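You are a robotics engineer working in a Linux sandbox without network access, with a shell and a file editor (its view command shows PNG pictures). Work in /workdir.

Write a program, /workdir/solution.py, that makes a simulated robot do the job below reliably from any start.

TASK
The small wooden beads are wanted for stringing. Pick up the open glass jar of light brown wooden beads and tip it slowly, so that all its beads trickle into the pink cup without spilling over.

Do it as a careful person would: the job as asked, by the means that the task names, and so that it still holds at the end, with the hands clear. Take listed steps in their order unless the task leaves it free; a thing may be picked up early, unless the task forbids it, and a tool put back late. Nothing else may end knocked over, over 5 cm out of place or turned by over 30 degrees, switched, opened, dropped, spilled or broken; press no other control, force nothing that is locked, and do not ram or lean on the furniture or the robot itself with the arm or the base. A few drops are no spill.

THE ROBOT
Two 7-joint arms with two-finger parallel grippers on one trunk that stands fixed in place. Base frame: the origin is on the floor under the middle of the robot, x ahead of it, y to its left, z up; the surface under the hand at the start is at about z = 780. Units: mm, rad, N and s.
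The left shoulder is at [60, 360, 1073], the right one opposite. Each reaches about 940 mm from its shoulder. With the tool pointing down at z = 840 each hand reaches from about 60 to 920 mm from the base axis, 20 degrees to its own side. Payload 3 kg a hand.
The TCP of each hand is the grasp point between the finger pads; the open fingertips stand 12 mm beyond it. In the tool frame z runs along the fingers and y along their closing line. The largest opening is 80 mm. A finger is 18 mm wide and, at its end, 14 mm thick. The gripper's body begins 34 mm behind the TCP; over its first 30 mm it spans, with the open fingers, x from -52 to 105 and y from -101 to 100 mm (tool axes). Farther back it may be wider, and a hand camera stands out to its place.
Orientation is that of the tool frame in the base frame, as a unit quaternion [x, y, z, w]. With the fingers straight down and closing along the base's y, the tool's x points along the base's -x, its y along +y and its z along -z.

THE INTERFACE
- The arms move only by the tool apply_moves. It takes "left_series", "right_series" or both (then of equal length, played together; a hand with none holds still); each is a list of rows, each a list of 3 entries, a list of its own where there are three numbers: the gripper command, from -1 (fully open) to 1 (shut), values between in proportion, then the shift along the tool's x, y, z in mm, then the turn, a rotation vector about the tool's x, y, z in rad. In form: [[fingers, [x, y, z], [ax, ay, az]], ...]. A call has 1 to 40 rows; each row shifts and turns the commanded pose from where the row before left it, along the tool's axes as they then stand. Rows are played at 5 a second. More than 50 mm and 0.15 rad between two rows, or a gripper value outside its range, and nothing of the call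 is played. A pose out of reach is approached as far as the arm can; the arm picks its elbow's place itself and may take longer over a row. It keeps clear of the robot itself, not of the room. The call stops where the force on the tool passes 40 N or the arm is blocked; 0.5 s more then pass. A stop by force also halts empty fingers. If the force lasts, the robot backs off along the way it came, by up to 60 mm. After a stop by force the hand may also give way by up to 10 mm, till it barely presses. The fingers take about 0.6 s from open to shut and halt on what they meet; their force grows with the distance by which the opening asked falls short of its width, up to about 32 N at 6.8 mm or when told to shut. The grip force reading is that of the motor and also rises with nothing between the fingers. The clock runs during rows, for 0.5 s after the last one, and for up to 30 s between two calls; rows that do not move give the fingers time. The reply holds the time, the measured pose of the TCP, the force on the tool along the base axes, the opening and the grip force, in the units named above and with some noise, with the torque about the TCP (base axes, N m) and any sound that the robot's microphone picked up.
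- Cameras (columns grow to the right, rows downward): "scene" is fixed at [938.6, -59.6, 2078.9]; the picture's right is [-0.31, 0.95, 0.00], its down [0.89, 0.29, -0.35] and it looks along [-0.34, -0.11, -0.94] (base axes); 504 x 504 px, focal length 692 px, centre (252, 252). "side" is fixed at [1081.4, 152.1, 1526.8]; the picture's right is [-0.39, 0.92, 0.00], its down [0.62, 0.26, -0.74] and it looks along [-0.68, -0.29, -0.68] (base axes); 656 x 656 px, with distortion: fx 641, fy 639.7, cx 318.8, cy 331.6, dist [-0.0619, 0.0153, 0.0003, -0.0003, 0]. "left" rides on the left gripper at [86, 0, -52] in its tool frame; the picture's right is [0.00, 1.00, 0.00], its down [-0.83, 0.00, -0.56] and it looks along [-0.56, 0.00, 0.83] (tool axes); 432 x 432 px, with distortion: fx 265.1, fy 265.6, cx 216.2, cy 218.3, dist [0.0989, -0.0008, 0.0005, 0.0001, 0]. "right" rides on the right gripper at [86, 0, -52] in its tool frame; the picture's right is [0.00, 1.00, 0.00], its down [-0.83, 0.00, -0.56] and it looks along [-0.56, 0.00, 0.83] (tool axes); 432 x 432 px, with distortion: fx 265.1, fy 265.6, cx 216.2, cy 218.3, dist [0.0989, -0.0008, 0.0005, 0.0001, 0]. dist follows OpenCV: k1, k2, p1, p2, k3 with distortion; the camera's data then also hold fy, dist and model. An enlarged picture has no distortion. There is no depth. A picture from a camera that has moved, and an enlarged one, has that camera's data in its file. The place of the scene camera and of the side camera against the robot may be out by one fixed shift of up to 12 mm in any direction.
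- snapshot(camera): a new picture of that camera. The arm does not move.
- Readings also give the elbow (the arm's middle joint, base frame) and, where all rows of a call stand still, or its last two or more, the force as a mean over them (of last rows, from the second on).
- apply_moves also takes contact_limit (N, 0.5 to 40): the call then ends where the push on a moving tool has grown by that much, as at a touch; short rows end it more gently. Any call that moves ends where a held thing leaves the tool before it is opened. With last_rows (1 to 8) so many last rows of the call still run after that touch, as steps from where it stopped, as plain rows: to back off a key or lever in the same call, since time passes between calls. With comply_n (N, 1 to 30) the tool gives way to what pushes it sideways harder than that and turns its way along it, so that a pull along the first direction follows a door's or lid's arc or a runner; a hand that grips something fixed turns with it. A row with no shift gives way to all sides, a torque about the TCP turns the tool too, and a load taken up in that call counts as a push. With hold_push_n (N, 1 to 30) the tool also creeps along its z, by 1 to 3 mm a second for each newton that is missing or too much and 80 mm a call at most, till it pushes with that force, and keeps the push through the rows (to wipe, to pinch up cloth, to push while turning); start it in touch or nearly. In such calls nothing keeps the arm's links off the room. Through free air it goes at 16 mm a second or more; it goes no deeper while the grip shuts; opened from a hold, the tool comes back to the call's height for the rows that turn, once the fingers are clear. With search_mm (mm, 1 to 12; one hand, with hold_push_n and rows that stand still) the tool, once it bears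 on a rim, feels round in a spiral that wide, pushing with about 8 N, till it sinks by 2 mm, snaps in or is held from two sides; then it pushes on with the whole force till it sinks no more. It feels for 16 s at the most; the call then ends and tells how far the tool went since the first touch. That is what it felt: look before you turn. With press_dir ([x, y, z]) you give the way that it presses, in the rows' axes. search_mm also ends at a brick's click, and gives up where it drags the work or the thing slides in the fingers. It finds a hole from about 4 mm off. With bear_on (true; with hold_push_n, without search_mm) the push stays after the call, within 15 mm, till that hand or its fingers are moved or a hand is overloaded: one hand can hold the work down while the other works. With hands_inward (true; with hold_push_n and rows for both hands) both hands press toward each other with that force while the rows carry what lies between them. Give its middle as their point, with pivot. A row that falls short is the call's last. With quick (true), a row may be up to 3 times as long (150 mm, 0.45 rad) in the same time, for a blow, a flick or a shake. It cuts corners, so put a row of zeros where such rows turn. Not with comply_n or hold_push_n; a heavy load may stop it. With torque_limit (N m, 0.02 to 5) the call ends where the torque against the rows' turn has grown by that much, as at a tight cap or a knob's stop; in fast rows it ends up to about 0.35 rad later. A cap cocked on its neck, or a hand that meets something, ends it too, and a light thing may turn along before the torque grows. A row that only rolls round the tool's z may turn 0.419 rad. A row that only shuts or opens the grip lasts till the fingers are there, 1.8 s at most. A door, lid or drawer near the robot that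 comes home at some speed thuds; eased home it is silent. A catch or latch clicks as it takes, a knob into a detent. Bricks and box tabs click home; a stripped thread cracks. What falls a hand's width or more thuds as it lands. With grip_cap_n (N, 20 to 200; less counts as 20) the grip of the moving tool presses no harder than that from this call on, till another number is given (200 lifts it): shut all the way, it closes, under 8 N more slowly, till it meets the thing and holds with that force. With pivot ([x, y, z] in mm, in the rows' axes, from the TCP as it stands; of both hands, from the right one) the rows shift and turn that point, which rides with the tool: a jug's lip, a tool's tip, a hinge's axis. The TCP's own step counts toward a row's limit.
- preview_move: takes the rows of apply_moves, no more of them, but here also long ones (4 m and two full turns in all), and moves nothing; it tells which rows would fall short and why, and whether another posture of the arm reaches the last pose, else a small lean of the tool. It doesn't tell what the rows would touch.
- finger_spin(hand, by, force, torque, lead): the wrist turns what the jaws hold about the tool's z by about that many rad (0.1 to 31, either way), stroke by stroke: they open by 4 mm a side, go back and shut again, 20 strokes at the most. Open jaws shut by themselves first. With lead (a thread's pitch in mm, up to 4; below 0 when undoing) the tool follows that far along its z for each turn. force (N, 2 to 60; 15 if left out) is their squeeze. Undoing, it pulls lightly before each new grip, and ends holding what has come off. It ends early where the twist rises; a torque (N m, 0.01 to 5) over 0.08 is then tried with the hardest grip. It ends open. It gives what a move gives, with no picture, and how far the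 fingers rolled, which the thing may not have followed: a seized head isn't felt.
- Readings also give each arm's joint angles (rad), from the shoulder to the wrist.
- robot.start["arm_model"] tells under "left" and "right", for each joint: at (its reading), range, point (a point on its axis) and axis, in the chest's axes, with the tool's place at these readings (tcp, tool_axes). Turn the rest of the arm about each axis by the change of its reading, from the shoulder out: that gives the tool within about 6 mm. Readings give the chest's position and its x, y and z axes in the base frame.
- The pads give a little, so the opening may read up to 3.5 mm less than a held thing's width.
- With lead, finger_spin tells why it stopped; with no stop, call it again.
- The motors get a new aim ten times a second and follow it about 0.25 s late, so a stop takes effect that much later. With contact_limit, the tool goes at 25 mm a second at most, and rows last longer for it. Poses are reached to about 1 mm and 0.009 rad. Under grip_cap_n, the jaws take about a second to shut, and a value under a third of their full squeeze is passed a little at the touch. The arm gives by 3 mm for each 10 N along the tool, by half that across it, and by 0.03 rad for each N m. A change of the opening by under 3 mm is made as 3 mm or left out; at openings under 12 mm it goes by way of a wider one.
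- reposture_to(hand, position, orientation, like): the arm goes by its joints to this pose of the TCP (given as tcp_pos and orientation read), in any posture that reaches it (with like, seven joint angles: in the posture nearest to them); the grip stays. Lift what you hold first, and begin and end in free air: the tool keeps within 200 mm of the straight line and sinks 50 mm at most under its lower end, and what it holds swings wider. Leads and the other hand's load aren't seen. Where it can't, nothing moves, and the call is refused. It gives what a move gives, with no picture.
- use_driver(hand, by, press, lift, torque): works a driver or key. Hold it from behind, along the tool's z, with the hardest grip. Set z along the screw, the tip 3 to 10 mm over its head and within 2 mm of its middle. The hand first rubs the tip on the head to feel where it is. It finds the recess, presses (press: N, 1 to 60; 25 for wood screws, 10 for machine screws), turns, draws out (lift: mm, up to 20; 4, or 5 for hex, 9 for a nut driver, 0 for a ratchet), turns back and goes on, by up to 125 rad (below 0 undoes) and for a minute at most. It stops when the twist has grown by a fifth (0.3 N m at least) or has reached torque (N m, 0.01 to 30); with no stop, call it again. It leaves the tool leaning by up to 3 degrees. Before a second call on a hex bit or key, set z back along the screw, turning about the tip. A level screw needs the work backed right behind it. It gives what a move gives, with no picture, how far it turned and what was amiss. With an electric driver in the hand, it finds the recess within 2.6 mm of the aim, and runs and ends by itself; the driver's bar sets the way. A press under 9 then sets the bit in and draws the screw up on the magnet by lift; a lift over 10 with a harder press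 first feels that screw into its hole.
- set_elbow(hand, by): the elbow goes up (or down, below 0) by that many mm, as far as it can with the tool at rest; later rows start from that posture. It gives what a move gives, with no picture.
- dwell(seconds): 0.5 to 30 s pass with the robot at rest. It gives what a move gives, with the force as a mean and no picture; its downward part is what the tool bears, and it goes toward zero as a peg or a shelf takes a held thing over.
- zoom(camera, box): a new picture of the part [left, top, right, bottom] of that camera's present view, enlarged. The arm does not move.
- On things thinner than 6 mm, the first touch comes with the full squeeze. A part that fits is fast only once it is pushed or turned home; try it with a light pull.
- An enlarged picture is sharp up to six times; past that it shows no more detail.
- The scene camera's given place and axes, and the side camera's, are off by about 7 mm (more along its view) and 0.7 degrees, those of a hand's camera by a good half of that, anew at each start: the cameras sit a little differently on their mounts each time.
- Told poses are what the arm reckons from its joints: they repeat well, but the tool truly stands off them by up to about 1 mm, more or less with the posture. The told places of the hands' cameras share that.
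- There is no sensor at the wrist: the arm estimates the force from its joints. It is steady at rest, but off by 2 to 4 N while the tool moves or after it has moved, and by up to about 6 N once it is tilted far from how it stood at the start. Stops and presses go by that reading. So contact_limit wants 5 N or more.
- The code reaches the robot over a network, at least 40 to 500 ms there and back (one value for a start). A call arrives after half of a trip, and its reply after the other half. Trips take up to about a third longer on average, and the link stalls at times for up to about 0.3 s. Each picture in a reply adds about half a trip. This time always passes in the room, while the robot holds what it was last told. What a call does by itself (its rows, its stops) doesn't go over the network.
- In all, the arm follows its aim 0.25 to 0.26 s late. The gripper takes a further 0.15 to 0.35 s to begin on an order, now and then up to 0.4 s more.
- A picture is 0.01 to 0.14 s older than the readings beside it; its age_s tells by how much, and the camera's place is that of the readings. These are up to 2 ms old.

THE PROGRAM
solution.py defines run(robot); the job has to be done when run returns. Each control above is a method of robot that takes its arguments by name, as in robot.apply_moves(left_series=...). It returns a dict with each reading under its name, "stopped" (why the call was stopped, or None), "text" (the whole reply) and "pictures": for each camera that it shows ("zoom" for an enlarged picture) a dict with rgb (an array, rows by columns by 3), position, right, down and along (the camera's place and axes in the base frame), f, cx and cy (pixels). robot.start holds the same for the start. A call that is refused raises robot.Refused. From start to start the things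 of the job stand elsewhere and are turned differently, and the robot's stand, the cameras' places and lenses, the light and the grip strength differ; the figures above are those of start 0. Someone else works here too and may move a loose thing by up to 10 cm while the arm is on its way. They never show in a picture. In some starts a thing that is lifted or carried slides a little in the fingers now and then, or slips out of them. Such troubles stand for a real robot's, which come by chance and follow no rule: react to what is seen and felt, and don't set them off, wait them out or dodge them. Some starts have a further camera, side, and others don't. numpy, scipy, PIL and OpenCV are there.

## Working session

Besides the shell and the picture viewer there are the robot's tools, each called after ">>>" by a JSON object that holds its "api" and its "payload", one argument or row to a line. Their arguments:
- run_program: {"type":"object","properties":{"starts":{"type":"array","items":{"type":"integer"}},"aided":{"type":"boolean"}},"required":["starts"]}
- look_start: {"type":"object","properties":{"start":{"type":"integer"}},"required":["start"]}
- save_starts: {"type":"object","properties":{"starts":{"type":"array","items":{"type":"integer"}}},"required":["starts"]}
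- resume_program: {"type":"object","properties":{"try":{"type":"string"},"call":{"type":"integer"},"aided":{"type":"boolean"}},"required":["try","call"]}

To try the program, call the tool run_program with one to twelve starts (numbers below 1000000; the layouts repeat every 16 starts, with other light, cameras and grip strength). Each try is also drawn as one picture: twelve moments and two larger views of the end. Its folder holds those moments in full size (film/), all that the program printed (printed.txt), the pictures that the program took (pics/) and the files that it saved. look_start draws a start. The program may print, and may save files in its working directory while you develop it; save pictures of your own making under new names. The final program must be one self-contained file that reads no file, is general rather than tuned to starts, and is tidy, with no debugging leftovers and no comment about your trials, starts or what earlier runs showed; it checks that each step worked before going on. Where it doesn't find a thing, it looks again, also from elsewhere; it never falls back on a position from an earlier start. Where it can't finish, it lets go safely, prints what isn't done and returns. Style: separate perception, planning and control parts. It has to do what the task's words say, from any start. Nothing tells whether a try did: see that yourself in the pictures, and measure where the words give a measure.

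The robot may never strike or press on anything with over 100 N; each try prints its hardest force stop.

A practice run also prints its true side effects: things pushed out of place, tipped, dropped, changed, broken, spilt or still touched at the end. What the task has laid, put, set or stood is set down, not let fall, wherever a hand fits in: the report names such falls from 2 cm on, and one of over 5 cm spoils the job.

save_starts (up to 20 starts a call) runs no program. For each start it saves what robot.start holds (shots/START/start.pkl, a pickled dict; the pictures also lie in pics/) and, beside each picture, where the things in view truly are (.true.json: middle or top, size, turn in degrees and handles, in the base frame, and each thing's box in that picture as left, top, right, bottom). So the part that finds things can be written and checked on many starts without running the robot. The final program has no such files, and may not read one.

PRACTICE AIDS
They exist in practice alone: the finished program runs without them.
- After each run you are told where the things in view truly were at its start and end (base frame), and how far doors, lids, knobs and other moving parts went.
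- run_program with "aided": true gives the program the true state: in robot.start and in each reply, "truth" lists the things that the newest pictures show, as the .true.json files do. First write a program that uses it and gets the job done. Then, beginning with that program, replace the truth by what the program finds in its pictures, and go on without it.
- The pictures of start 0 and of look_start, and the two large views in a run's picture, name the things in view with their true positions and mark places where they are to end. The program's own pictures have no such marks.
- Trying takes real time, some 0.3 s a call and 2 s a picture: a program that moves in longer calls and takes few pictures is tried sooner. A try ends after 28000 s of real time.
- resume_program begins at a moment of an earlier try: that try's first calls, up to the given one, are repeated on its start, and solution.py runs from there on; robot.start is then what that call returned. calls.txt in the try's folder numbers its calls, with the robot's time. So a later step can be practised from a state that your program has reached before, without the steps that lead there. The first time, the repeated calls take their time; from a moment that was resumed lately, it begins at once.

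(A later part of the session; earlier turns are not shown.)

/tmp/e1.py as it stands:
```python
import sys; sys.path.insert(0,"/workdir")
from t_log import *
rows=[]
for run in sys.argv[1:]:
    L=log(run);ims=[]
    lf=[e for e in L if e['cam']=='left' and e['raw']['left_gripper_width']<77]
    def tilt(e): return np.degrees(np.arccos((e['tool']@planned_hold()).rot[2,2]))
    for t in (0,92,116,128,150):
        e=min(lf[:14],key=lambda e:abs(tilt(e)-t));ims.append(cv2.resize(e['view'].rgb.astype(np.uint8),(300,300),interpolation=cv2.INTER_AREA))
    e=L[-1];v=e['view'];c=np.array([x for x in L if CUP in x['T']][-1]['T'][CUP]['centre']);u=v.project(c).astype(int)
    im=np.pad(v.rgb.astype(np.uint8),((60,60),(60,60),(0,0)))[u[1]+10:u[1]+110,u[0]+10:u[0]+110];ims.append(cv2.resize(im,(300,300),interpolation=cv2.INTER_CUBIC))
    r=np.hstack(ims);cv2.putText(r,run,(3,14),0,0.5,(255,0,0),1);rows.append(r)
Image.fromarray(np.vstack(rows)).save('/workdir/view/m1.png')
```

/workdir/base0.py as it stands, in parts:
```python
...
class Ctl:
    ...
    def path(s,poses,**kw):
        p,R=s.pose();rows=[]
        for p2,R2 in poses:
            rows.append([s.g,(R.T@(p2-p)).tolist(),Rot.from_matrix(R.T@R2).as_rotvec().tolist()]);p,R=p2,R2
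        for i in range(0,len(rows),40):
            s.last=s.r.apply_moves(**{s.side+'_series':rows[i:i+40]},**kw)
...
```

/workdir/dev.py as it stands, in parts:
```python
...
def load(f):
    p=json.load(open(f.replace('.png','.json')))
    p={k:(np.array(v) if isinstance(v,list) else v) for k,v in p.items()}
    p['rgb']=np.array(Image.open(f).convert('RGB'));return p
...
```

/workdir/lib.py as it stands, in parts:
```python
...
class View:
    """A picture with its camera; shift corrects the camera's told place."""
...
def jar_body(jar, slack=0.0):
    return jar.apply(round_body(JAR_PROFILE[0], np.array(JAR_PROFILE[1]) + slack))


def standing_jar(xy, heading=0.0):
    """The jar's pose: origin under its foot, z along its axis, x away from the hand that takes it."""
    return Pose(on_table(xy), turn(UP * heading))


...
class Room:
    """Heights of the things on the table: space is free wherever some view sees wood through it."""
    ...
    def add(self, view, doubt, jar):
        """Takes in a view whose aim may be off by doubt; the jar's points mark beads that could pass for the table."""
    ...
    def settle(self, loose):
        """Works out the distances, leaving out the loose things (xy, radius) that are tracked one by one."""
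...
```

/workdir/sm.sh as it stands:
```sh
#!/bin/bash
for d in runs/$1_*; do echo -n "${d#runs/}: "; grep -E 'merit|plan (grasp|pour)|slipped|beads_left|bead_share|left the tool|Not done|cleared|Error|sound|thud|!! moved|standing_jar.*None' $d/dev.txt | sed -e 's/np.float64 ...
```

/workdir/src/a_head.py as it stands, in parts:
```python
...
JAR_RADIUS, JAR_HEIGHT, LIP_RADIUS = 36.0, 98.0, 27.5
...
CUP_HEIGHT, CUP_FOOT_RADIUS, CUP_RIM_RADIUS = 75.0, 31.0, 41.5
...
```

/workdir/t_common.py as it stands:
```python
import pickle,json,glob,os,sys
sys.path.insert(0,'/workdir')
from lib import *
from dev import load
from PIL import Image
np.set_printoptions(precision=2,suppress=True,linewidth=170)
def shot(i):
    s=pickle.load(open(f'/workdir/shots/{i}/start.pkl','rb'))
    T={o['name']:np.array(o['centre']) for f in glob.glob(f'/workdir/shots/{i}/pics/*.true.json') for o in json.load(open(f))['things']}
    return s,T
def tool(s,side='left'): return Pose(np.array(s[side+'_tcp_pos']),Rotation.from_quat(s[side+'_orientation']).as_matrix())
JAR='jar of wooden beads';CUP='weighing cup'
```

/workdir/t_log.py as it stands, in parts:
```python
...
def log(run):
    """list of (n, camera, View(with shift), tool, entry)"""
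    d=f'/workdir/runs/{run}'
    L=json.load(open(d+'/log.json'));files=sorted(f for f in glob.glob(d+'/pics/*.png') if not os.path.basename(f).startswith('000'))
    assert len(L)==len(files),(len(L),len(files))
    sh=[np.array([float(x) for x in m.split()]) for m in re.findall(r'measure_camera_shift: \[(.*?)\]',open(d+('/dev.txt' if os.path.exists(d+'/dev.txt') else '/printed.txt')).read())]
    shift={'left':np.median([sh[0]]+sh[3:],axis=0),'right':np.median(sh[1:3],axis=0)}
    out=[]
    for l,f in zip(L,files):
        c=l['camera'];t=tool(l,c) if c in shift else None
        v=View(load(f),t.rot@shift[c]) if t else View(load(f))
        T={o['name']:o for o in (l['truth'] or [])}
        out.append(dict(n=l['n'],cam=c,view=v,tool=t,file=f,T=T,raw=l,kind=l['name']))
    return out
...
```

>>> {"api": "run_program", "payload": {
  "starts": [16,18,19,20,21,22,23,24,25,26,27,28],
  "aided": true
}}

```text
start 16: the program ran to its end; ended at 135 s after 78 calls; force stops 0; side effects: none; picture: runs/009_start16/film.png
truly, at the start (base frame, mm): jar of wooden beads middle [818.0, -88.0, 829.0], turned -148.0 degrees; weighing cup middle [541.0, -251.0, 818.0], turned -90.0 degrees; lid middle [693.0, -318.0, 874.0], turned -135.0 degrees
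truly, at the end (base frame, mm): jar of wooden beads middle [818.0, -88.0, 829.0], turned -157.0 degrees; weighing cup middle [541.0, -251.0, 818.0], turned -90.0 degrees; start key of the ultrasonic cleaner middle [879.0, -158.0, 831.0], slid to -0.0 (shut 0.0, open 2.0); bead scale tare button middle [964.0, -31.0, 803.0], slid to -0.0 (shut 0.0, open 2.0); lid middle [743.0, -233.0, 787.0], turned -135.0 degrees; lid of the ultrasonic cleaner middle [947.0, -225.0, 890.0], turned to -0.0 degrees (shut 0.0, open 102.0); lid middle [693.0, -318.0, 874.0], turned -135.0 degrees; ultrasonic cleaner middle [938.0, -216.0, 833.0], turned -135.0 degrees; jar of turquoise glass beads middle [693.0, -318.0, 829.0], turned -135.0 degrees
truly, parts that move: start key of the ultrasonic cleaner slides from 0 (shut) to 2 (open) mm: -0 at the start, -0 to -0 on the way, -0 at the end; bead scale tare button slides from 0 (shut) to 2 (open) mm: -0 at the start, -0 to -0 on the way, -0 at the end; lid of the ultrasonic cleaner turns from 0 (shut) to 102 (open) degrees: -0 at the start, -0 to -0 on the way, -0 at the end
Done: the beads are in the pink cup and the empty jar stands

start 18: the program ran to its end; ended at 168 s after 83 calls; force stops 0; side effects: none; picture: runs/009_start18/film.png
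truly, at the start (base frame, mm): jar of wooden beads middle [776.0, 214.0, 829.0], turned -46.0 degrees; weighing cup middle [506.0, -101.0, 818.0], turned 49.0 degrees; lid middle [693.0, -247.0, 874.0], turned -135.0 degrees; jar of turquoise glass beads middle [693.0, -247.0, 829.0], turned -135.0 degrees
truly, at the end (base frame, mm): jar of wooden beads middle [776.0, 213.0, 829.0], turned -46.0 degrees; weighing cup middle [506.0, -101.0, 818.0], turned 49.0 degrees
truly, parts that move: bead scale tare button slides from 0 (shut) to 2 (open) mm: -0 at the start, -0 to -0 on the way, -0 at the end; start key of the ultrasonic cleaner slides from 0 (shut) to 2 (open) mm: -0 at the start, -0 to -0 on the way, -0 at the end; lid of the ultrasonic cleaner turns from 0 (shut) to 102 (open) degrees: -0 at the start, -0 to -0 on the way, -0 at the end
Done: the beads are in the pink cup and the empty jar stands

start 19: the program ran to its end; ended at 140 s after 78 calls; force stops 0; side effects: none; picture: runs/009_start19/film.png
truly, at the start (base frame, mm): jar of wooden beads middle [846.0, 88.0, 829.0], turned 37.0 degrees; weighing cup middle [522.0, -105.0, 818.0], turned -60.0 degrees; lid middle [693.0, -247.0, 874.0], turned -135.0 degrees; jar of turquoise glass beads middle [693.0, -247.0, 829.0], turned -135.0 degrees
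truly, at the end (base frame, mm): jar of wooden beads middle [845.0, 87.0, 829.0], turned 36.0 degrees; weighing cup middle [522.0, -105.0, 818.0], turned -60.0 degrees; bead scale tare button middle [964.0, 40.0, 803.0], slid to -0.0 (shut 0.0, open 2.0); start key of the ultrasonic cleaner middle [879.0, -87.0, 831.0], slid to -0.0 (shut 0.0, open 2.0)
truly, parts that move: bead scale tare button slides from 0 (shut) to 2 (open) mm: -0 at the start, -0 to -0 on the way, -0 at the end; start key of the ultrasonic cleaner slides from 0 (shut) to 2 (open) mm: -0 at the start, -0 to -0 on the way, -0 at the end; lid of the ultrasonic cleaner turns from 0 (shut) to 102 (open) degrees: -0 at the start, -0 to -0 on the way, -0 at the end
Done: the beads are in the pink cup and the empty jar stands

start 20: the program ran to its end; ended at 126 s after 78 calls; force stops 0; side effects: none; picture: runs/009_start20/film.png
truly, at the start (base frame, mm): jar of wooden beads middle [658.0, 174.0, 829.0], turned 162.0 degrees; weighing cup middle [453.0, -106.0, 818.0], turned 1.0 degrees; lid middle [587.0, -283.0, 874.0], turned -135.0 degrees; lid of the ultrasonic cleaner middle [841.0, -190.0, 890.0], turned to -0.0 degrees (shut 0.0, open 102.0); jar of turquoise glass beads middle [587.0, -283.0, 829.0], turned -135.0 degrees; start key of the ultrasonic cleaner middle [773.0, -122.0, 831.0], slid to -0.0 (shut 0.0, open 2.0); lid middle [636.0, -198.0, 787.0], turned -135.0 degrees
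truly, at the end (base frame, mm): jar of wooden beads middle [659.0, 176.0, 829.0], turned 159.0 degrees; weighing cup middle [453.0, -106.0, 818.0], turned 1.0 degrees; lid middle [587.0, -283.0, 874.0], turned -135.0 degrees
truly, parts that move: lid of the ultrasonic cleaner turns from 0 (shut) to 102 (open) degrees: -0 at the start, -0 to -0 on the way, -0 at the end; start key of the ultrasonic cleaner slides from 0 (shut) to 2 (open) mm: -0 at the start, -0 to -0 on the way, -0 at the end; bead scale tare button slides from 0 (shut) to 2 (open) mm: -0 at the start, -0 to -0 on the way, -0 at the end
Done: the beads are in the pink cup and the empty jar stands

start 21: the program ran to its end; ended at 142 s after 70 calls; force stops 0; side effects: none; picture: runs/009_start21/film.png
truly, at the start (base frame, mm): jar of wooden beads middle [608.0, 91.0, 829.0], turned 151.0 degrees; weighing cup middle [623.0, -67.0, 818.0], turned -48.0 degrees; lid middle [622.0, -247.0, 874.0], turned -135.0 degrees; jar of turquoise glass beads middle [622.0, -247.0, 829.0], turned -135.0 degrees; lid middle [672.0, -163.0, 787.0], turned -135.0 degrees
truly, at the end (base frame, mm): jar of wooden beads middle [608.0, 90.0, 829.0], turned 151.0 degrees; weighing cup middle [623.0, -67.0, 818.0], turned -49.0 degrees
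truly, parts that move: bead scale tare button slides from 0 (shut) to 2 (open) mm: -0 at the start, -0 to -0 on the way, -0 at the end; start key of the ultrasonic cleaner slides from 0 (shut) to 2 (open) mm: -0 at the start, -0 to -0 on the way, -0 at the end; lid of the ultrasonic cleaner turns from 0 (shut) to 102 (open) degrees: -0 at the start, -0 to -0 on the way, -0 at the end
Done: the beads are in the pink cup and the empty jar stands

start 22: the program ran to its end; ended at 144 s after 70 calls; force stops 0; side effects: none; picture: runs/009_start22/film.png
truly, at the start (base frame, mm): jar of wooden beads middle [715.0, -94.0, 829.0], turned -175.0 degrees; weighing cup middle [556.0, -166.0, 818.0], turned -77.0 degrees; lid middle [622.0, -318.0, 874.0], turned -135.0 degrees; jar of turquoise glass beads middle [622.0, -318.0, 829.0], turned -135.0 degrees; water jug middle [682.0, -470.0, 852.0], turned -45.0 degrees
truly, at the end (base frame, mm): jar of wooden beads middle [716.0, -94.0, 829.0], turned -179.0 degrees; weighing cup middle [556.0, -166.0, 818.0], turned -77.0 degrees; start key of the ultrasonic cleaner middle [808.0, -158.0, 831.0], slid to -0.0 (shut 0.0, open 2.0); bead scale tare button middle [894.0, -31.0, 803.0], slid to -0.0 (shut 0.0, open 2.0); lid of the ultrasonic cleaner middle [876.0, -225.0, 890.0], turned to -0.0 degrees (shut 0.0, open 102.0); lid middle [672.0, -233.0, 787.0], turned -135.0 degrees; ultrasonic cleaner middle [867.0, -216.0, 833.0], turned -135.0 degrees; lid middle [622.0, -318.0, 874.0], turned -135.0 degrees; bead scale middle [993.0, -53.0, 793.0], turned -135.0 degrees
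truly, parts that move: start key of the ultrasonic cleaner slides from 0 (shut) to 2 (open) mm: -0 at the start, -0 to -0 on the way, -0 at the end; bead scale tare button slides from 0 (shut) to 2 (open) mm: -0 at the start, -0 to -0 on the way, -0 at the end; lid of the ultrasonic cleaner turns from 0 (shut) to 102 (open) degrees: -0 at the start, -0 to -0 on the way, -0 at the end
Done: the beads are in the pink cup and the empty jar stands

start 23: the program ran to its end; ended at 160 s after 82 calls; force stops 0; side effects: none; picture: runs/009_start23/film.png
truly, at the start (base frame, mm): jar of wooden beads middle [817.0, 204.0, 829.0], turned 174.0 degrees; weighing cup middle [454.0, -95.0, 818.0], turned 133.0 degrees; lid middle [693.0, -247.0, 874.0], turned -135.0 degrees; jar of turquoise glass beads middle [693.0, -247.0, 829.0], turned -135.0 degrees; water jug middle [753.0, -399.0, 852.0], turned -45.0 degrees; lid middle [742.0, -162.0, 787.0], turned -135.0 degrees
truly, at the end (base frame, mm): jar of wooden beads middle [818.0, 204.0, 829.0], turned -177.0 degrees; weighing cup middle [454.0, -95.0, 818.0], turned 133.0 degrees
truly, parts that move: bead scale tare button slides from 0 (shut) to 2 (open) mm: -0 at the start, -0 to -0 on the way, -0 at the end; start key of the ultrasonic cleaner slides from 0 (shut) to 2 (open) mm: -0 at the start, -0 to -0 on the way, -0 at the end; lid of the ultrasonic cleaner turns from 0 (shut) to 102 (open) degrees: -0 at the start, -0 to -0 on the way, -0 at the end
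Done: the beads are in the pink cup and the empty jar stands

start 24: the program ran to its end; ended at 159 s after 75 calls; force stops 0; side effects: none; picture: runs/009_start24/film.png
truly, at the start (base frame, mm): jar of wooden beads middle [703.0, 0.0, 829.0], turned -46.0 degrees; weighing cup middle [484.0, -142.0, 818.0], turned -145.0 degrees; lid middle [658.0, -283.0, 874.0], turned -135.0 degrees; water jug middle [718.0, -435.0, 852.0], turned -45.0 degrees; jar of turquoise glass beads middle [658.0, -283.0, 829.0], turned -135.0 degrees
truly, at the end (base frame, mm): jar of wooden beads middle [702.0, 0.0, 829.0], turned -46.0 degrees; weighing cup middle [484.0, -142.0, 818.0], turned -145.0 degrees; bead scale tare button middle [929.0, 4.0, 803.0], slid to -0.0 (shut 0.0, open 2.0); start key of the ultrasonic cleaner middle [844.0, -122.0, 831.0], slid to -0.0 (shut 0.0, open 2.0)
truly, parts that move: bead scale tare button slides from 0 (shut) to 2 (open) mm: -0 at the start, -0 to -0 on the way, -0 at the end; start key of the ultrasonic cleaner slides from 0 (shut) to 2 (open) mm: -0 at the start, -0 to -0 on the way, -0 at the end; lid of the ultrasonic cleaner turns from 0 (shut) to 102 (open) degrees: -0 at the start, -0 to -0 on the way, -0 at the end
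Done: the beads are in the pink cup and the empty jar stands

start 25: the program ran to its end; ended at 157 s after 74 calls; force stops 0; side effects: none; picture: runs/009_start25/film.png
truly, at the start (base frame, mm): jar of wooden beads middle [662.0, 71.0, 829.0], turned -54.0 degrees; weighing cup middle [519.0, -146.0, 818.0], turned 48.0 degrees; lid middle [658.0, -212.0, 874.0], turned -135.0 degrees; jar of turquoise glass beads middle [658.0, -212.0, 829.0], turned -135.0 degrees; water jug middle [718.0, -364.0, 852.0], turned -45.0 degrees; lid middle [707.0, -127.0, 787.0], turned -135.0 degrees
truly, at the end (base frame, mm): jar of wooden beads middle [661.0, 69.0, 829.0], turned -54.0 degrees; weighing cup middle [519.0, -146.0, 818.0], turned 48.0 degrees; start key of the ultrasonic cleaner middle [844.0, -52.0, 831.0], slid to -0.0 (shut 0.0, open 2.0)
truly, parts that move: start key of the ultrasonic cleaner slides from 0 (shut) to 2 (open) mm: -0 at the start, -0 to -0 on the way, -0 at the end; bead scale tare button slides from 0 (shut) to 2 (open) mm: -0 at the start, -0 to -0 on the way, -0 at the end; lid of the ultrasonic cleaner turns from 0 (shut) to 102 (open) degrees: -0 at the start, -0 to -0 on the way, -0 at the end
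Done: the beads are in the pink cup and the empty jar stands

start 26: the program ran to its end; ended at 168 s after 83 calls; force stops 0; side effects: none; picture: runs/009_start26/film.png
truly, at the start (base frame, mm): jar of wooden beads middle [639.0, 14.0, 829.0], turned -81.0 degrees; weighing cup middle [429.0, -290.0, 818.0], turned -44.0 degrees; lid middle [622.0, -318.0, 874.0], turned -135.0 degrees; jar of turquoise glass beads middle [622.0, -318.0, 829.0], turned -135.0 degrees; water jug middle [682.0, -470.0, 852.0], turned -45.0 degrees
truly, at the end (base frame, mm): jar of wooden beads middle [639.0, 15.0, 829.0], turned -81.0 degrees; weighing cup middle [429.0, -290.0, 818.0], turned -44.0 degrees; lid middle [622.0, -318.0, 874.0], turned -135.0 degrees
truly, parts that move: bead scale tare button slides from 0 (shut) to 2 (open) mm: -0 at the start, -0 to -0 on the way, -0 at the end; start key of the ultrasonic cleaner slides from 0 (shut) to 2 (open) mm: -0 at the start, -0 to -0 on the way, -0 at the end; lid of the ultrasonic cleaner turns from 0 (shut) to 102 (open) degrees: -0 at the start, -0 to -0 on the way, -0 at the end
Done: the beads are in the pink cup and the empty jar stands

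start 27: the program ran to its end; ended at 126 s after 73 calls; force stops 0; side effects: none; picture: runs/009_start27/film.png
truly, at the start (base frame, mm): jar of wooden beads middle [688.0, 53.0, 829.0], turned 36.0 degrees; weighing cup middle [542.0, 1.0, 818.0], turned -29.0 degrees; lid middle [622.0, -247.0, 874.0], turned -135.0 degrees; water jug middle [682.0, -399.0, 852.0], turned -45.0 degrees; jar of turquoise glass beads middle [622.0, -247.0, 829.0], turned -135.0 degrees; lid of the ultrasonic cleaner middle [876.0, -155.0, 890.0], turned to -0.0 degrees (shut 0.0, open 102.0); lid middle [672.0, -163.0, 787.0], turned -135.0 degrees; start key of the ultrasonic cleaner middle [808.0, -87.0, 831.0], slid to -0.0 (shut 0.0, open 2.0)
truly, at the end (base frame, mm): jar of wooden beads middle [688.0, 53.0, 829.0], turned 35.0 degrees; weighing cup middle [542.0, 1.0, 818.0], turned -29.0 degrees; bead scale tare button middle [894.0, 40.0, 803.0], slid to -0.0 (shut 0.0, open 2.0); start key of the ultrasonic cleaner middle [808.0, -87.0, 831.0], slid to -0.0 (shut 0.0, open 2.0)
truly, parts that move: lid of the ultrasonic cleaner turns from 0 (shut) to 102 (open) degrees: -0 at the start, -0 to -0 on the way, -0 at the end; start key of the ultrasonic cleaner slides from 0 (shut) to 2 (open) mm: -0 at the start, -0 to -0 on the way, -0 at the end; bead scale tare button slides from 0 (shut) to 2 (open) mm: -0 at the start, -0 to -0 on the way, -0 at the end
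Done: the beads are in the pink cup and the empty jar stands

start 28: the program ran to its end; ended at 183 s after 94 calls; force stops 0; side effects: none; picture: runs/009_start28/film.png
truly, at the start (base frame, mm): jar of wooden beads middle [767.0, 42.0, 829.0], turned 68.0 degrees; weighing cup middle [580.0, -103.0, 818.0], turned 26.0 degrees; lid middle [658.0, -283.0, 874.0], turned -135.0 degrees; jar of turquoise glass beads middle [658.0, -283.0, 829.0], turned -135.0 degrees; water jug middle [718.0, -435.0, 852.0], turned -45.0 degrees; lid middle [707.0, -198.0, 787.0], turned -135.0 degrees; lid of the ultrasonic cleaner middle [911.0, -190.0, 890.0], turned to -0.0 degrees (shut 0.0, open 102.0); start key of the ultrasonic cleaner middle [844.0, -122.0, 831.0], slid to -0.0 (shut 0.0, open 2.0)
truly, at the end (base frame, mm): jar of wooden beads middle [768.0, 43.0, 829.0], turned 80.0 degrees; weighing cup middle [580.0, -103.0, 818.0], turned 26.0 degrees; bead scale tare button middle [929.0, 4.0, 803.0], slid to -0.0 (shut 0.0, open 2.0); start key of the ultrasonic cleaner middle [844.0, -122.0, 831.0], slid to -0.0 (shut 0.0, open 2.0)
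truly, parts that move: lid of the ultrasonic cleaner turns from 0 (shut) to 102 (open) degrees: -0 at the start, -0 to -0 on the way, -0 at the end; start key of the ultrasonic cleaner slides from 0 (shut) to 2 (open) mm: -0 at the start, -0 to -0 on the way, -0 at the end; bead scale tare button slides from 0 (shut) to 2 (open) mm: -0 at the start, -0 to -0 on the way, -0 at the end
The jar slipped out of the fingers; looking for it.
Done: the beads are in the pink cup and the empty jar stands
```

```bash
cd /workdir; ./sm.sh 009; sed -i "s/for t in (0,92,116,128,150)/for t in (92,116,128,150)/; s/(300,300)/(200,200)/g" /tmp/e1.py; python - <<'E'
s=open('/tmp/e1.py').read()
s=s.replace("lf[:14]","lf").replace("e=L[-1];v=","e=[x for x in L if x['cam']=='right'][-1];v=")
s=s.replace("Image.fromarray(np.vstack(rows))","rows+=[rows[0]*0]*(len(rows)%2)\nImage.fromarray(np.vstack([np.hstack(rows[i:i+2]) for i in range(0,len(rows),2)]))")
open('/tmp/e1.py','w').write(s)
E
python /tmp/e1.py $(ls runs | grep ^009); grep -n -B8 -A6 "slipped" runs/009_start28/dev.txt | cut -c1-150
```

```text
009_start16:  m 4.19; grasp: -51 ; m 4.12; pour: [-117, -25, -10, 45] ; [59] beads_left: 0 ; m 4.81; [78] bead_share: 0.41 ; pivot -3.9 tilt 0.1 true tilt 0 err(tool) [ 0.2  0.9 -0. ] 
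009_start18:  m 4.06; grasp: -57 ; m 4.5; pour: [-126, -45, -60, 90] ; [62] beads_left: 0 ; m 4.91; [83] bead_share: 0.60 ; pivot -0.6 tilt 0.2 true tilt 1 err(tool) [-0.  -0.3 -0.6] 
009_start19:  m 4.92; grasp: -44 ; m 4.95; pour: [-125, -45, -60, 0] ; [59] beads_left: 0 ; m 5; [78] bead_share: 0.64 ; pivot -0.9 tilt 0.8 true tilt 0 err(tool) [ 0.8  0.1 -1.2] 
009_start20:  m 4.78; grasp: -47 ; m 4.88; pour: [-115, -45, -85, 0] ; [59] beads_left: 0 ; m 5; [78] bead_share: 0.61 ; pivot -0.5 tilt 0.6 true tilt 3 err(tool) [ 0.1  0.6 -1.3] 
009_start21:  m 4.17; grasp: -82 ; m 4.33; pour: [-102, -25, -10, 0] ; [55] beads_left: 0 ; m 5; [70] bead_share: 0.11 ; pivot -0.6 tilt 0.2 true tilt 1 err(tool) [-1.4 -0.2  1. ] 
009_start22:  m 4.99; grasp: -76 ; m 3.37; pour: [-112, -25, -10, 0] ; [55] beads_left: 0 ; m 4.73; [70] bead_share: 0.30 ; pivot 2.8 tilt 0.2 true tilt 0 err(tool) [ 1.  -1.5 -0.1] 
009_start23:  m 3.44; grasp: -41 ; m 2.73; pour: [-129, -45, -110, 0] ; [61] beads_left: 0 ; m 2.8; [82] bead_share: 0.62 ; pivot 1.0 tilt 0.4 true tilt 1 err(tool) [-1.2  0.   0. ] 
009_start24:  m 3.48; grasp: -91 ; m 4.49; pour: [-115, -45, -85, 90] ; [58] beads_left: 0 ; m 5; [75] bead_share: 0.54 ; pivot -0.2 tilt 0.9 true tilt 1 err(tool) [ 0.8 -0.1  0.2] 
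009_start25:  m 4.27; grasp: -66 ; m 4.22; pour: [-113, -25, -10, 0] ; [57] beads_left: 0 ; m 5; [74] bead_share: 0.38 ; pivot -0.9 tilt 0.0 true tilt 1 err(tool) [ 1.7 -0.1  0.8] 
009_start26:  m 4.96; grasp: -67 ; m 4.36; pour: [-110, -45, -110, 90] ; [62] beads_left: 0 ; m 5; [83] bead_share: 0.80 ; pivot 0.9 tilt 0.2 true tilt 1 err(tool) [-2.7 -0.4  1. ] 
009_start27:  m 4.15; grasp: -65 ; m 4.95; pour: [-117, -45, -60, 0] ; [56] beads_left: 0 ; m 5; [73] bead_share: 0.35 ; pivot -0.5 tilt 0.4 true tilt 1 err(tool) [ 0.5  0.1 -0.5] 
009_start28:  m 4.94; grasp: -55 ;#24 apply_moves t=40.1 stop=stopped in row 5 (left hand): the held thing left the tool; L=[763.1, 46.7, 881.4] F=[3.1, 2.2, -0.3] w=54.4 g=37.3 ;The jar slipped out of the fingers; looking for it.; m 4.99; grasp: -64 ; m 4.7; pour: [-92, -45, -110, 45] ; [77] beads_left: 0 ; m 5; [94] bead_share: 0.46 ; pivot -2.9 tilt 2.6 true tilt 2 err(tool) [-0.7  0.5  0.1] 
20-#17 apply_moves t=27.3 stop=None L=[727.5, 97.8, 842.4] F=[2.5, 1.3, 0.0] w=79.9 g=0.1 q=[0.152, 0.745, 0.113, 1.826, 2.189, 0.866, 0.431] 
21-   [18] find_standing_jar: reach 140.0 [767.   41.6] score 1.31 err [-0.  -0.4] (0.6s)
22-   [19] find_cup: [ 576.6 -105.4] share 0.96 err [-3.4 -2.4] (0.1s)
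23-#20 apply_moves t=32.5 stop=None L=[763.1, 46.3, 841.8] F=[2.4, 1.0, 0.3] w=79.9 g=0.1 q=[0.222, 0.86, 0.129, 1.609, 2.194, 0.759, 0.483] 
24-   [21] find_standing_jar: reach 140.0 [767.   41.5] score 1.15 err [ 0.  -0.5] (0.9s)
25-#22 apply_moves t=36.4 stop=None L=[763.2, 46.6, 842.0] F=[2.1, 1.2, 0.7] w=71.3 g=38.8 q=[0.222, 0.86, 0.129, 1.609, 2.194, 0.761, 0.482] 
26-   [23] measure_hold: score 0.44 slide [-0.3 -0.3  0.6] pivot -0.6 tilt 0.5 true tilt 0 err(tool) [-0.4  0.2  0.6] (1.4s)
27-#24 apply_moves t=40.1 stop=stopped in row 5 (left hand): the held thing left the tool;  L=[763.1, 46.7, 881.4] F=[3.1, 2.2, -0.3] w=54.4 g=37.3 q=
28:The jar slipped out of the fingers; looking for it.
29-#25 apply_moves t=42.0 stop=None L=[763.1, 46.8, 881.3] F=[2.3, 2.3, -0.7] w=79.6 g=0.0 q=[0.218, 0.775, 0.14, 1.649, 2.168, 0.724, 0.529] 
30-#26 apply_moves t=45.4 stop=None L=[669.2, 181.3, 1072.0] F=[2.2, 0.7, 0.5] w=79.6 g=0.0 q=[0.037, 0.103, 0.112, 2.197, 1.904, 0.827, 0.812] 
31-   [27] find_standing_jar: reach 140.0 [764.8  42.8] score 1.17 err [-2.2  0.8] (0.6s)
32-   merit 4.99
33-   plan grasp: -64.0 (0.4s)
34-#28 reposture_to t=48.2 stop=None L=[675.3, 228.5, 1071.6] F=[1.6, 0.0, 1.6] w=79.6 g=0.0 q=[-0.051, 0.157, 0.04, 2.138, 1.662, 1.066, 0.876] 
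```

View /workdir/view/m1.png

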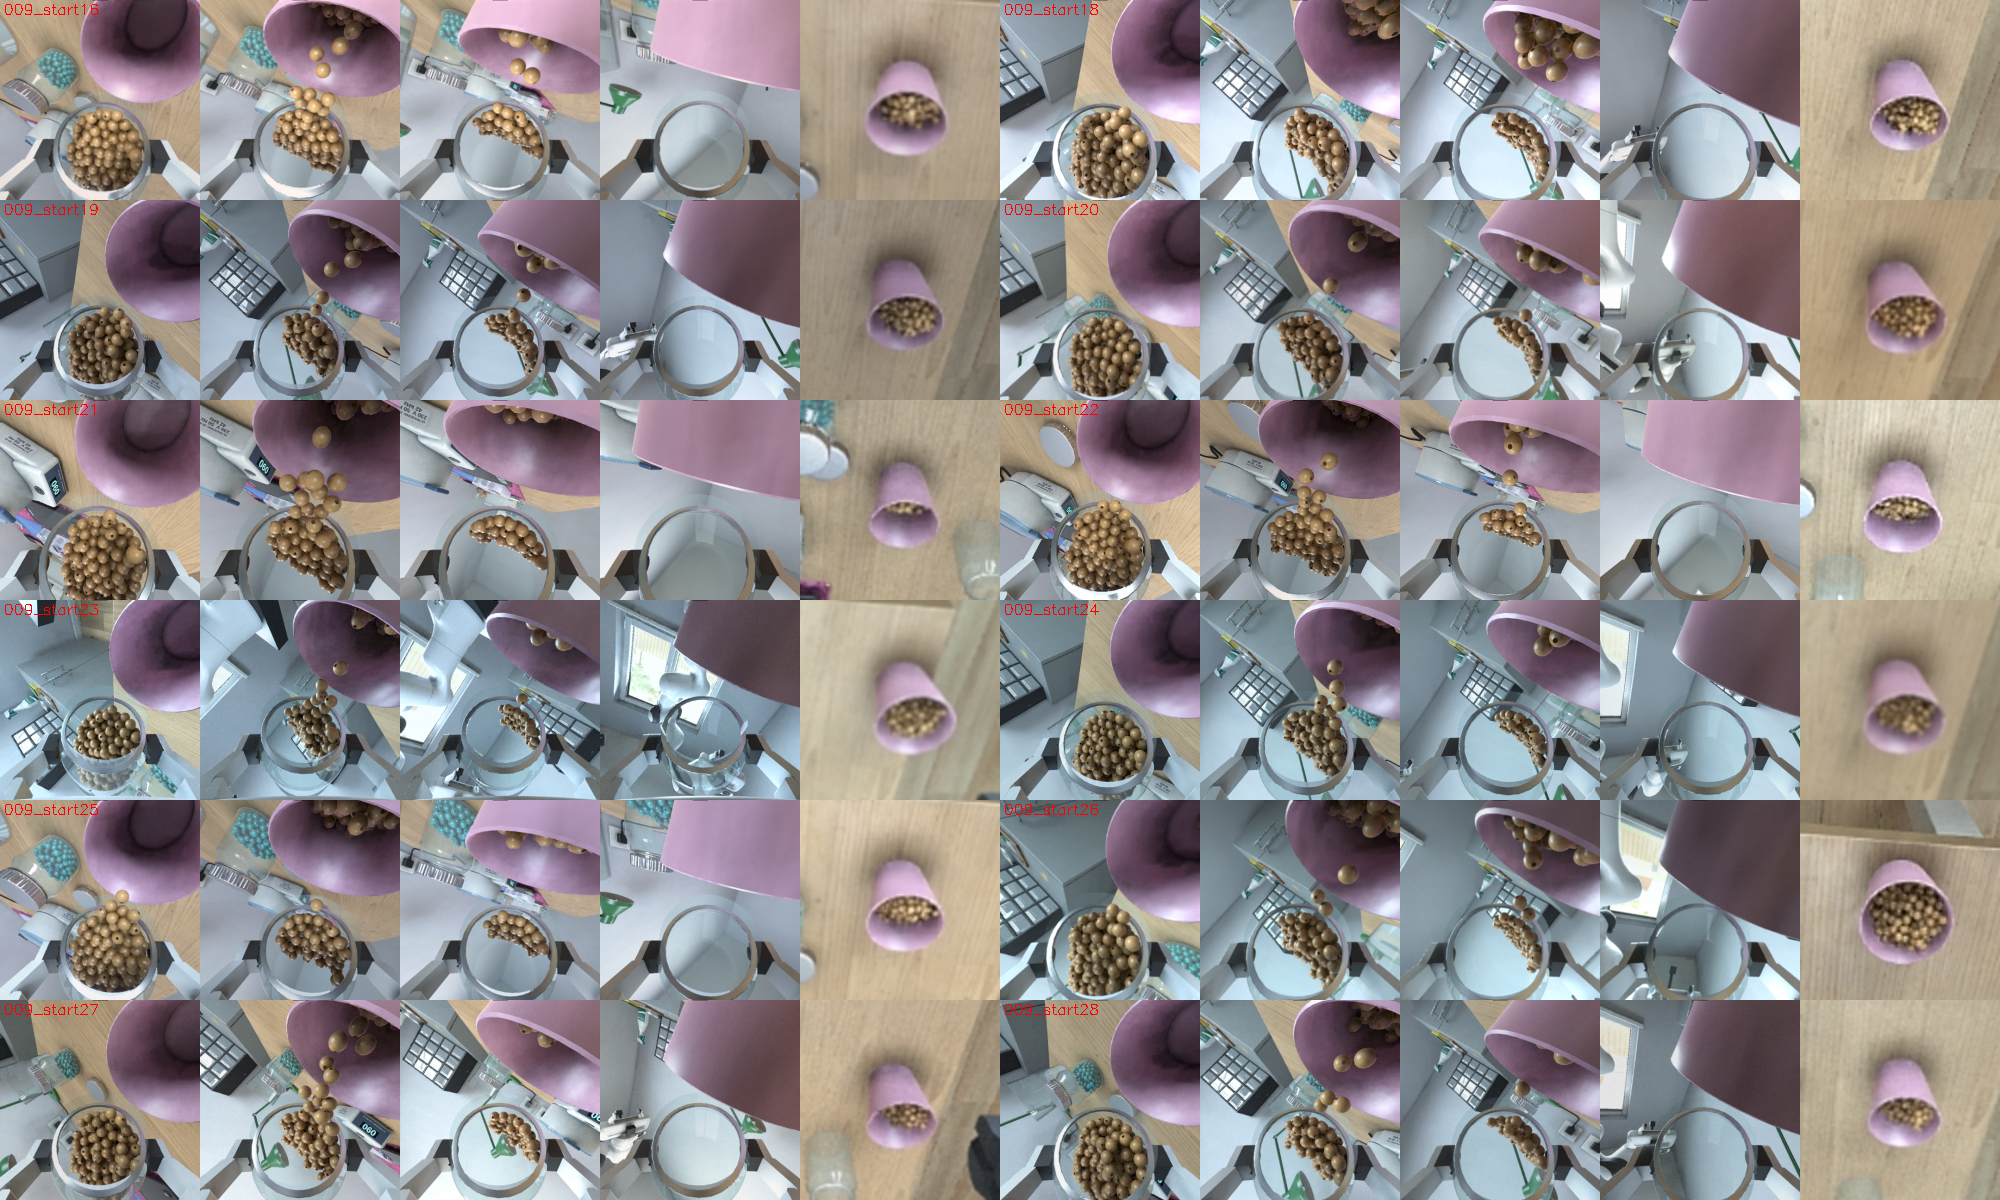

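```bash
cd /workdir && cat > /tmp/s7.py <<'E'
import sys; sys.path.insert(0,"/workdir")
from t_log import *
def build(run):
    d='/workdir/runs/'+run; L=log(run)
    T=[e for e in L if JAR in e['T'] and CUP in e['T']][0]['T']; jar=np.array(T[JAR]['centre'][:2]);cup=np.array(T[CUP]['centre'][:2])
    txt=open(d+('/dev.txt' if os.path.exists(d+'/dev.txt') else '/printed.txt')).read()
    sh=[np.array([float(x) for x in m.split()]) for m in re.findall(r'measure_camera_shift: \[(.*?)\]',txt)]
    R=np.diag([-1.,1,-1]); V=[]
    for f in sorted(glob.glob(d+'/pics/000_*.png')):
        n=f[:-4].split('_')[-1]; V.append((n,View(load(f),R@sh[0] if n=='left' else R@sh[1] if n=='right' else np.zeros(3))))
    nf=len(V)-2
    V+=[(e['cam'],e['view']) for e in L[:1+nf]]
    V+=[(e['cam'],e['view']) for e in L if e['cam']=='left'][:2]
    return V,jar,cup,L
def room(V,jar,cup):
    r=Room()
    for n,v in V: r.add(v,18.0 if n in('scene','side') else 8.0,jar_body(standing_jar(jar),15.0))
    return r,r.settle([(jar,JAR_RADIUS+30.0),(cup,CUP_RIM_RADIUS+22.0)])
def draw(h,jar,cup,run,L):
    im=cv2.applyColorMap((h*255/130).astype(np.uint8),cv2.COLORMAP_JET); im[h==0]=255
    im=cv2.resize(im,None,fx=5,fy=5,interpolation=cv2.INTER_NEAREST)
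    px=lambda p:(int((p[1]+520)/2+2),int((p[0]-250)/2+2))
    cv2.circle(im,px(jar),18,(0,100,200),2);cv2.circle(im,px(cup),21,(200,0,200),2)
    T={k:o for e in L for k,o in e['T'].items()}
    for k,r in(('jar of turquoise glass beads',18),('water jug',27),('ultrasonic cleaner',35)):
        if k in T: cv2.circle(im,px(T[k]['centre']),r,(0,0,0),1)
    cv2.putText(im,run,(3,14),0,0.5,(0,0,0),1); return im
if __name__=='__main__':
    ims=[]
    for run in sys.argv[1:]:
        V,jar,cup,L=build(run); ims.append(draw(room(V,jar,cup)[1],jar,cup,run,L))
    while len(ims)%4: ims.append(ims[0]*0)
    cv2.imwrite('/workdir/view/m1.png',np.vstack([np.hstack(ims[i:i+4]) for i in range(0,len(ims),4)]))
E
python /tmp/s7.py $(ls runs | grep ^009)
```

```text
(no output)
```

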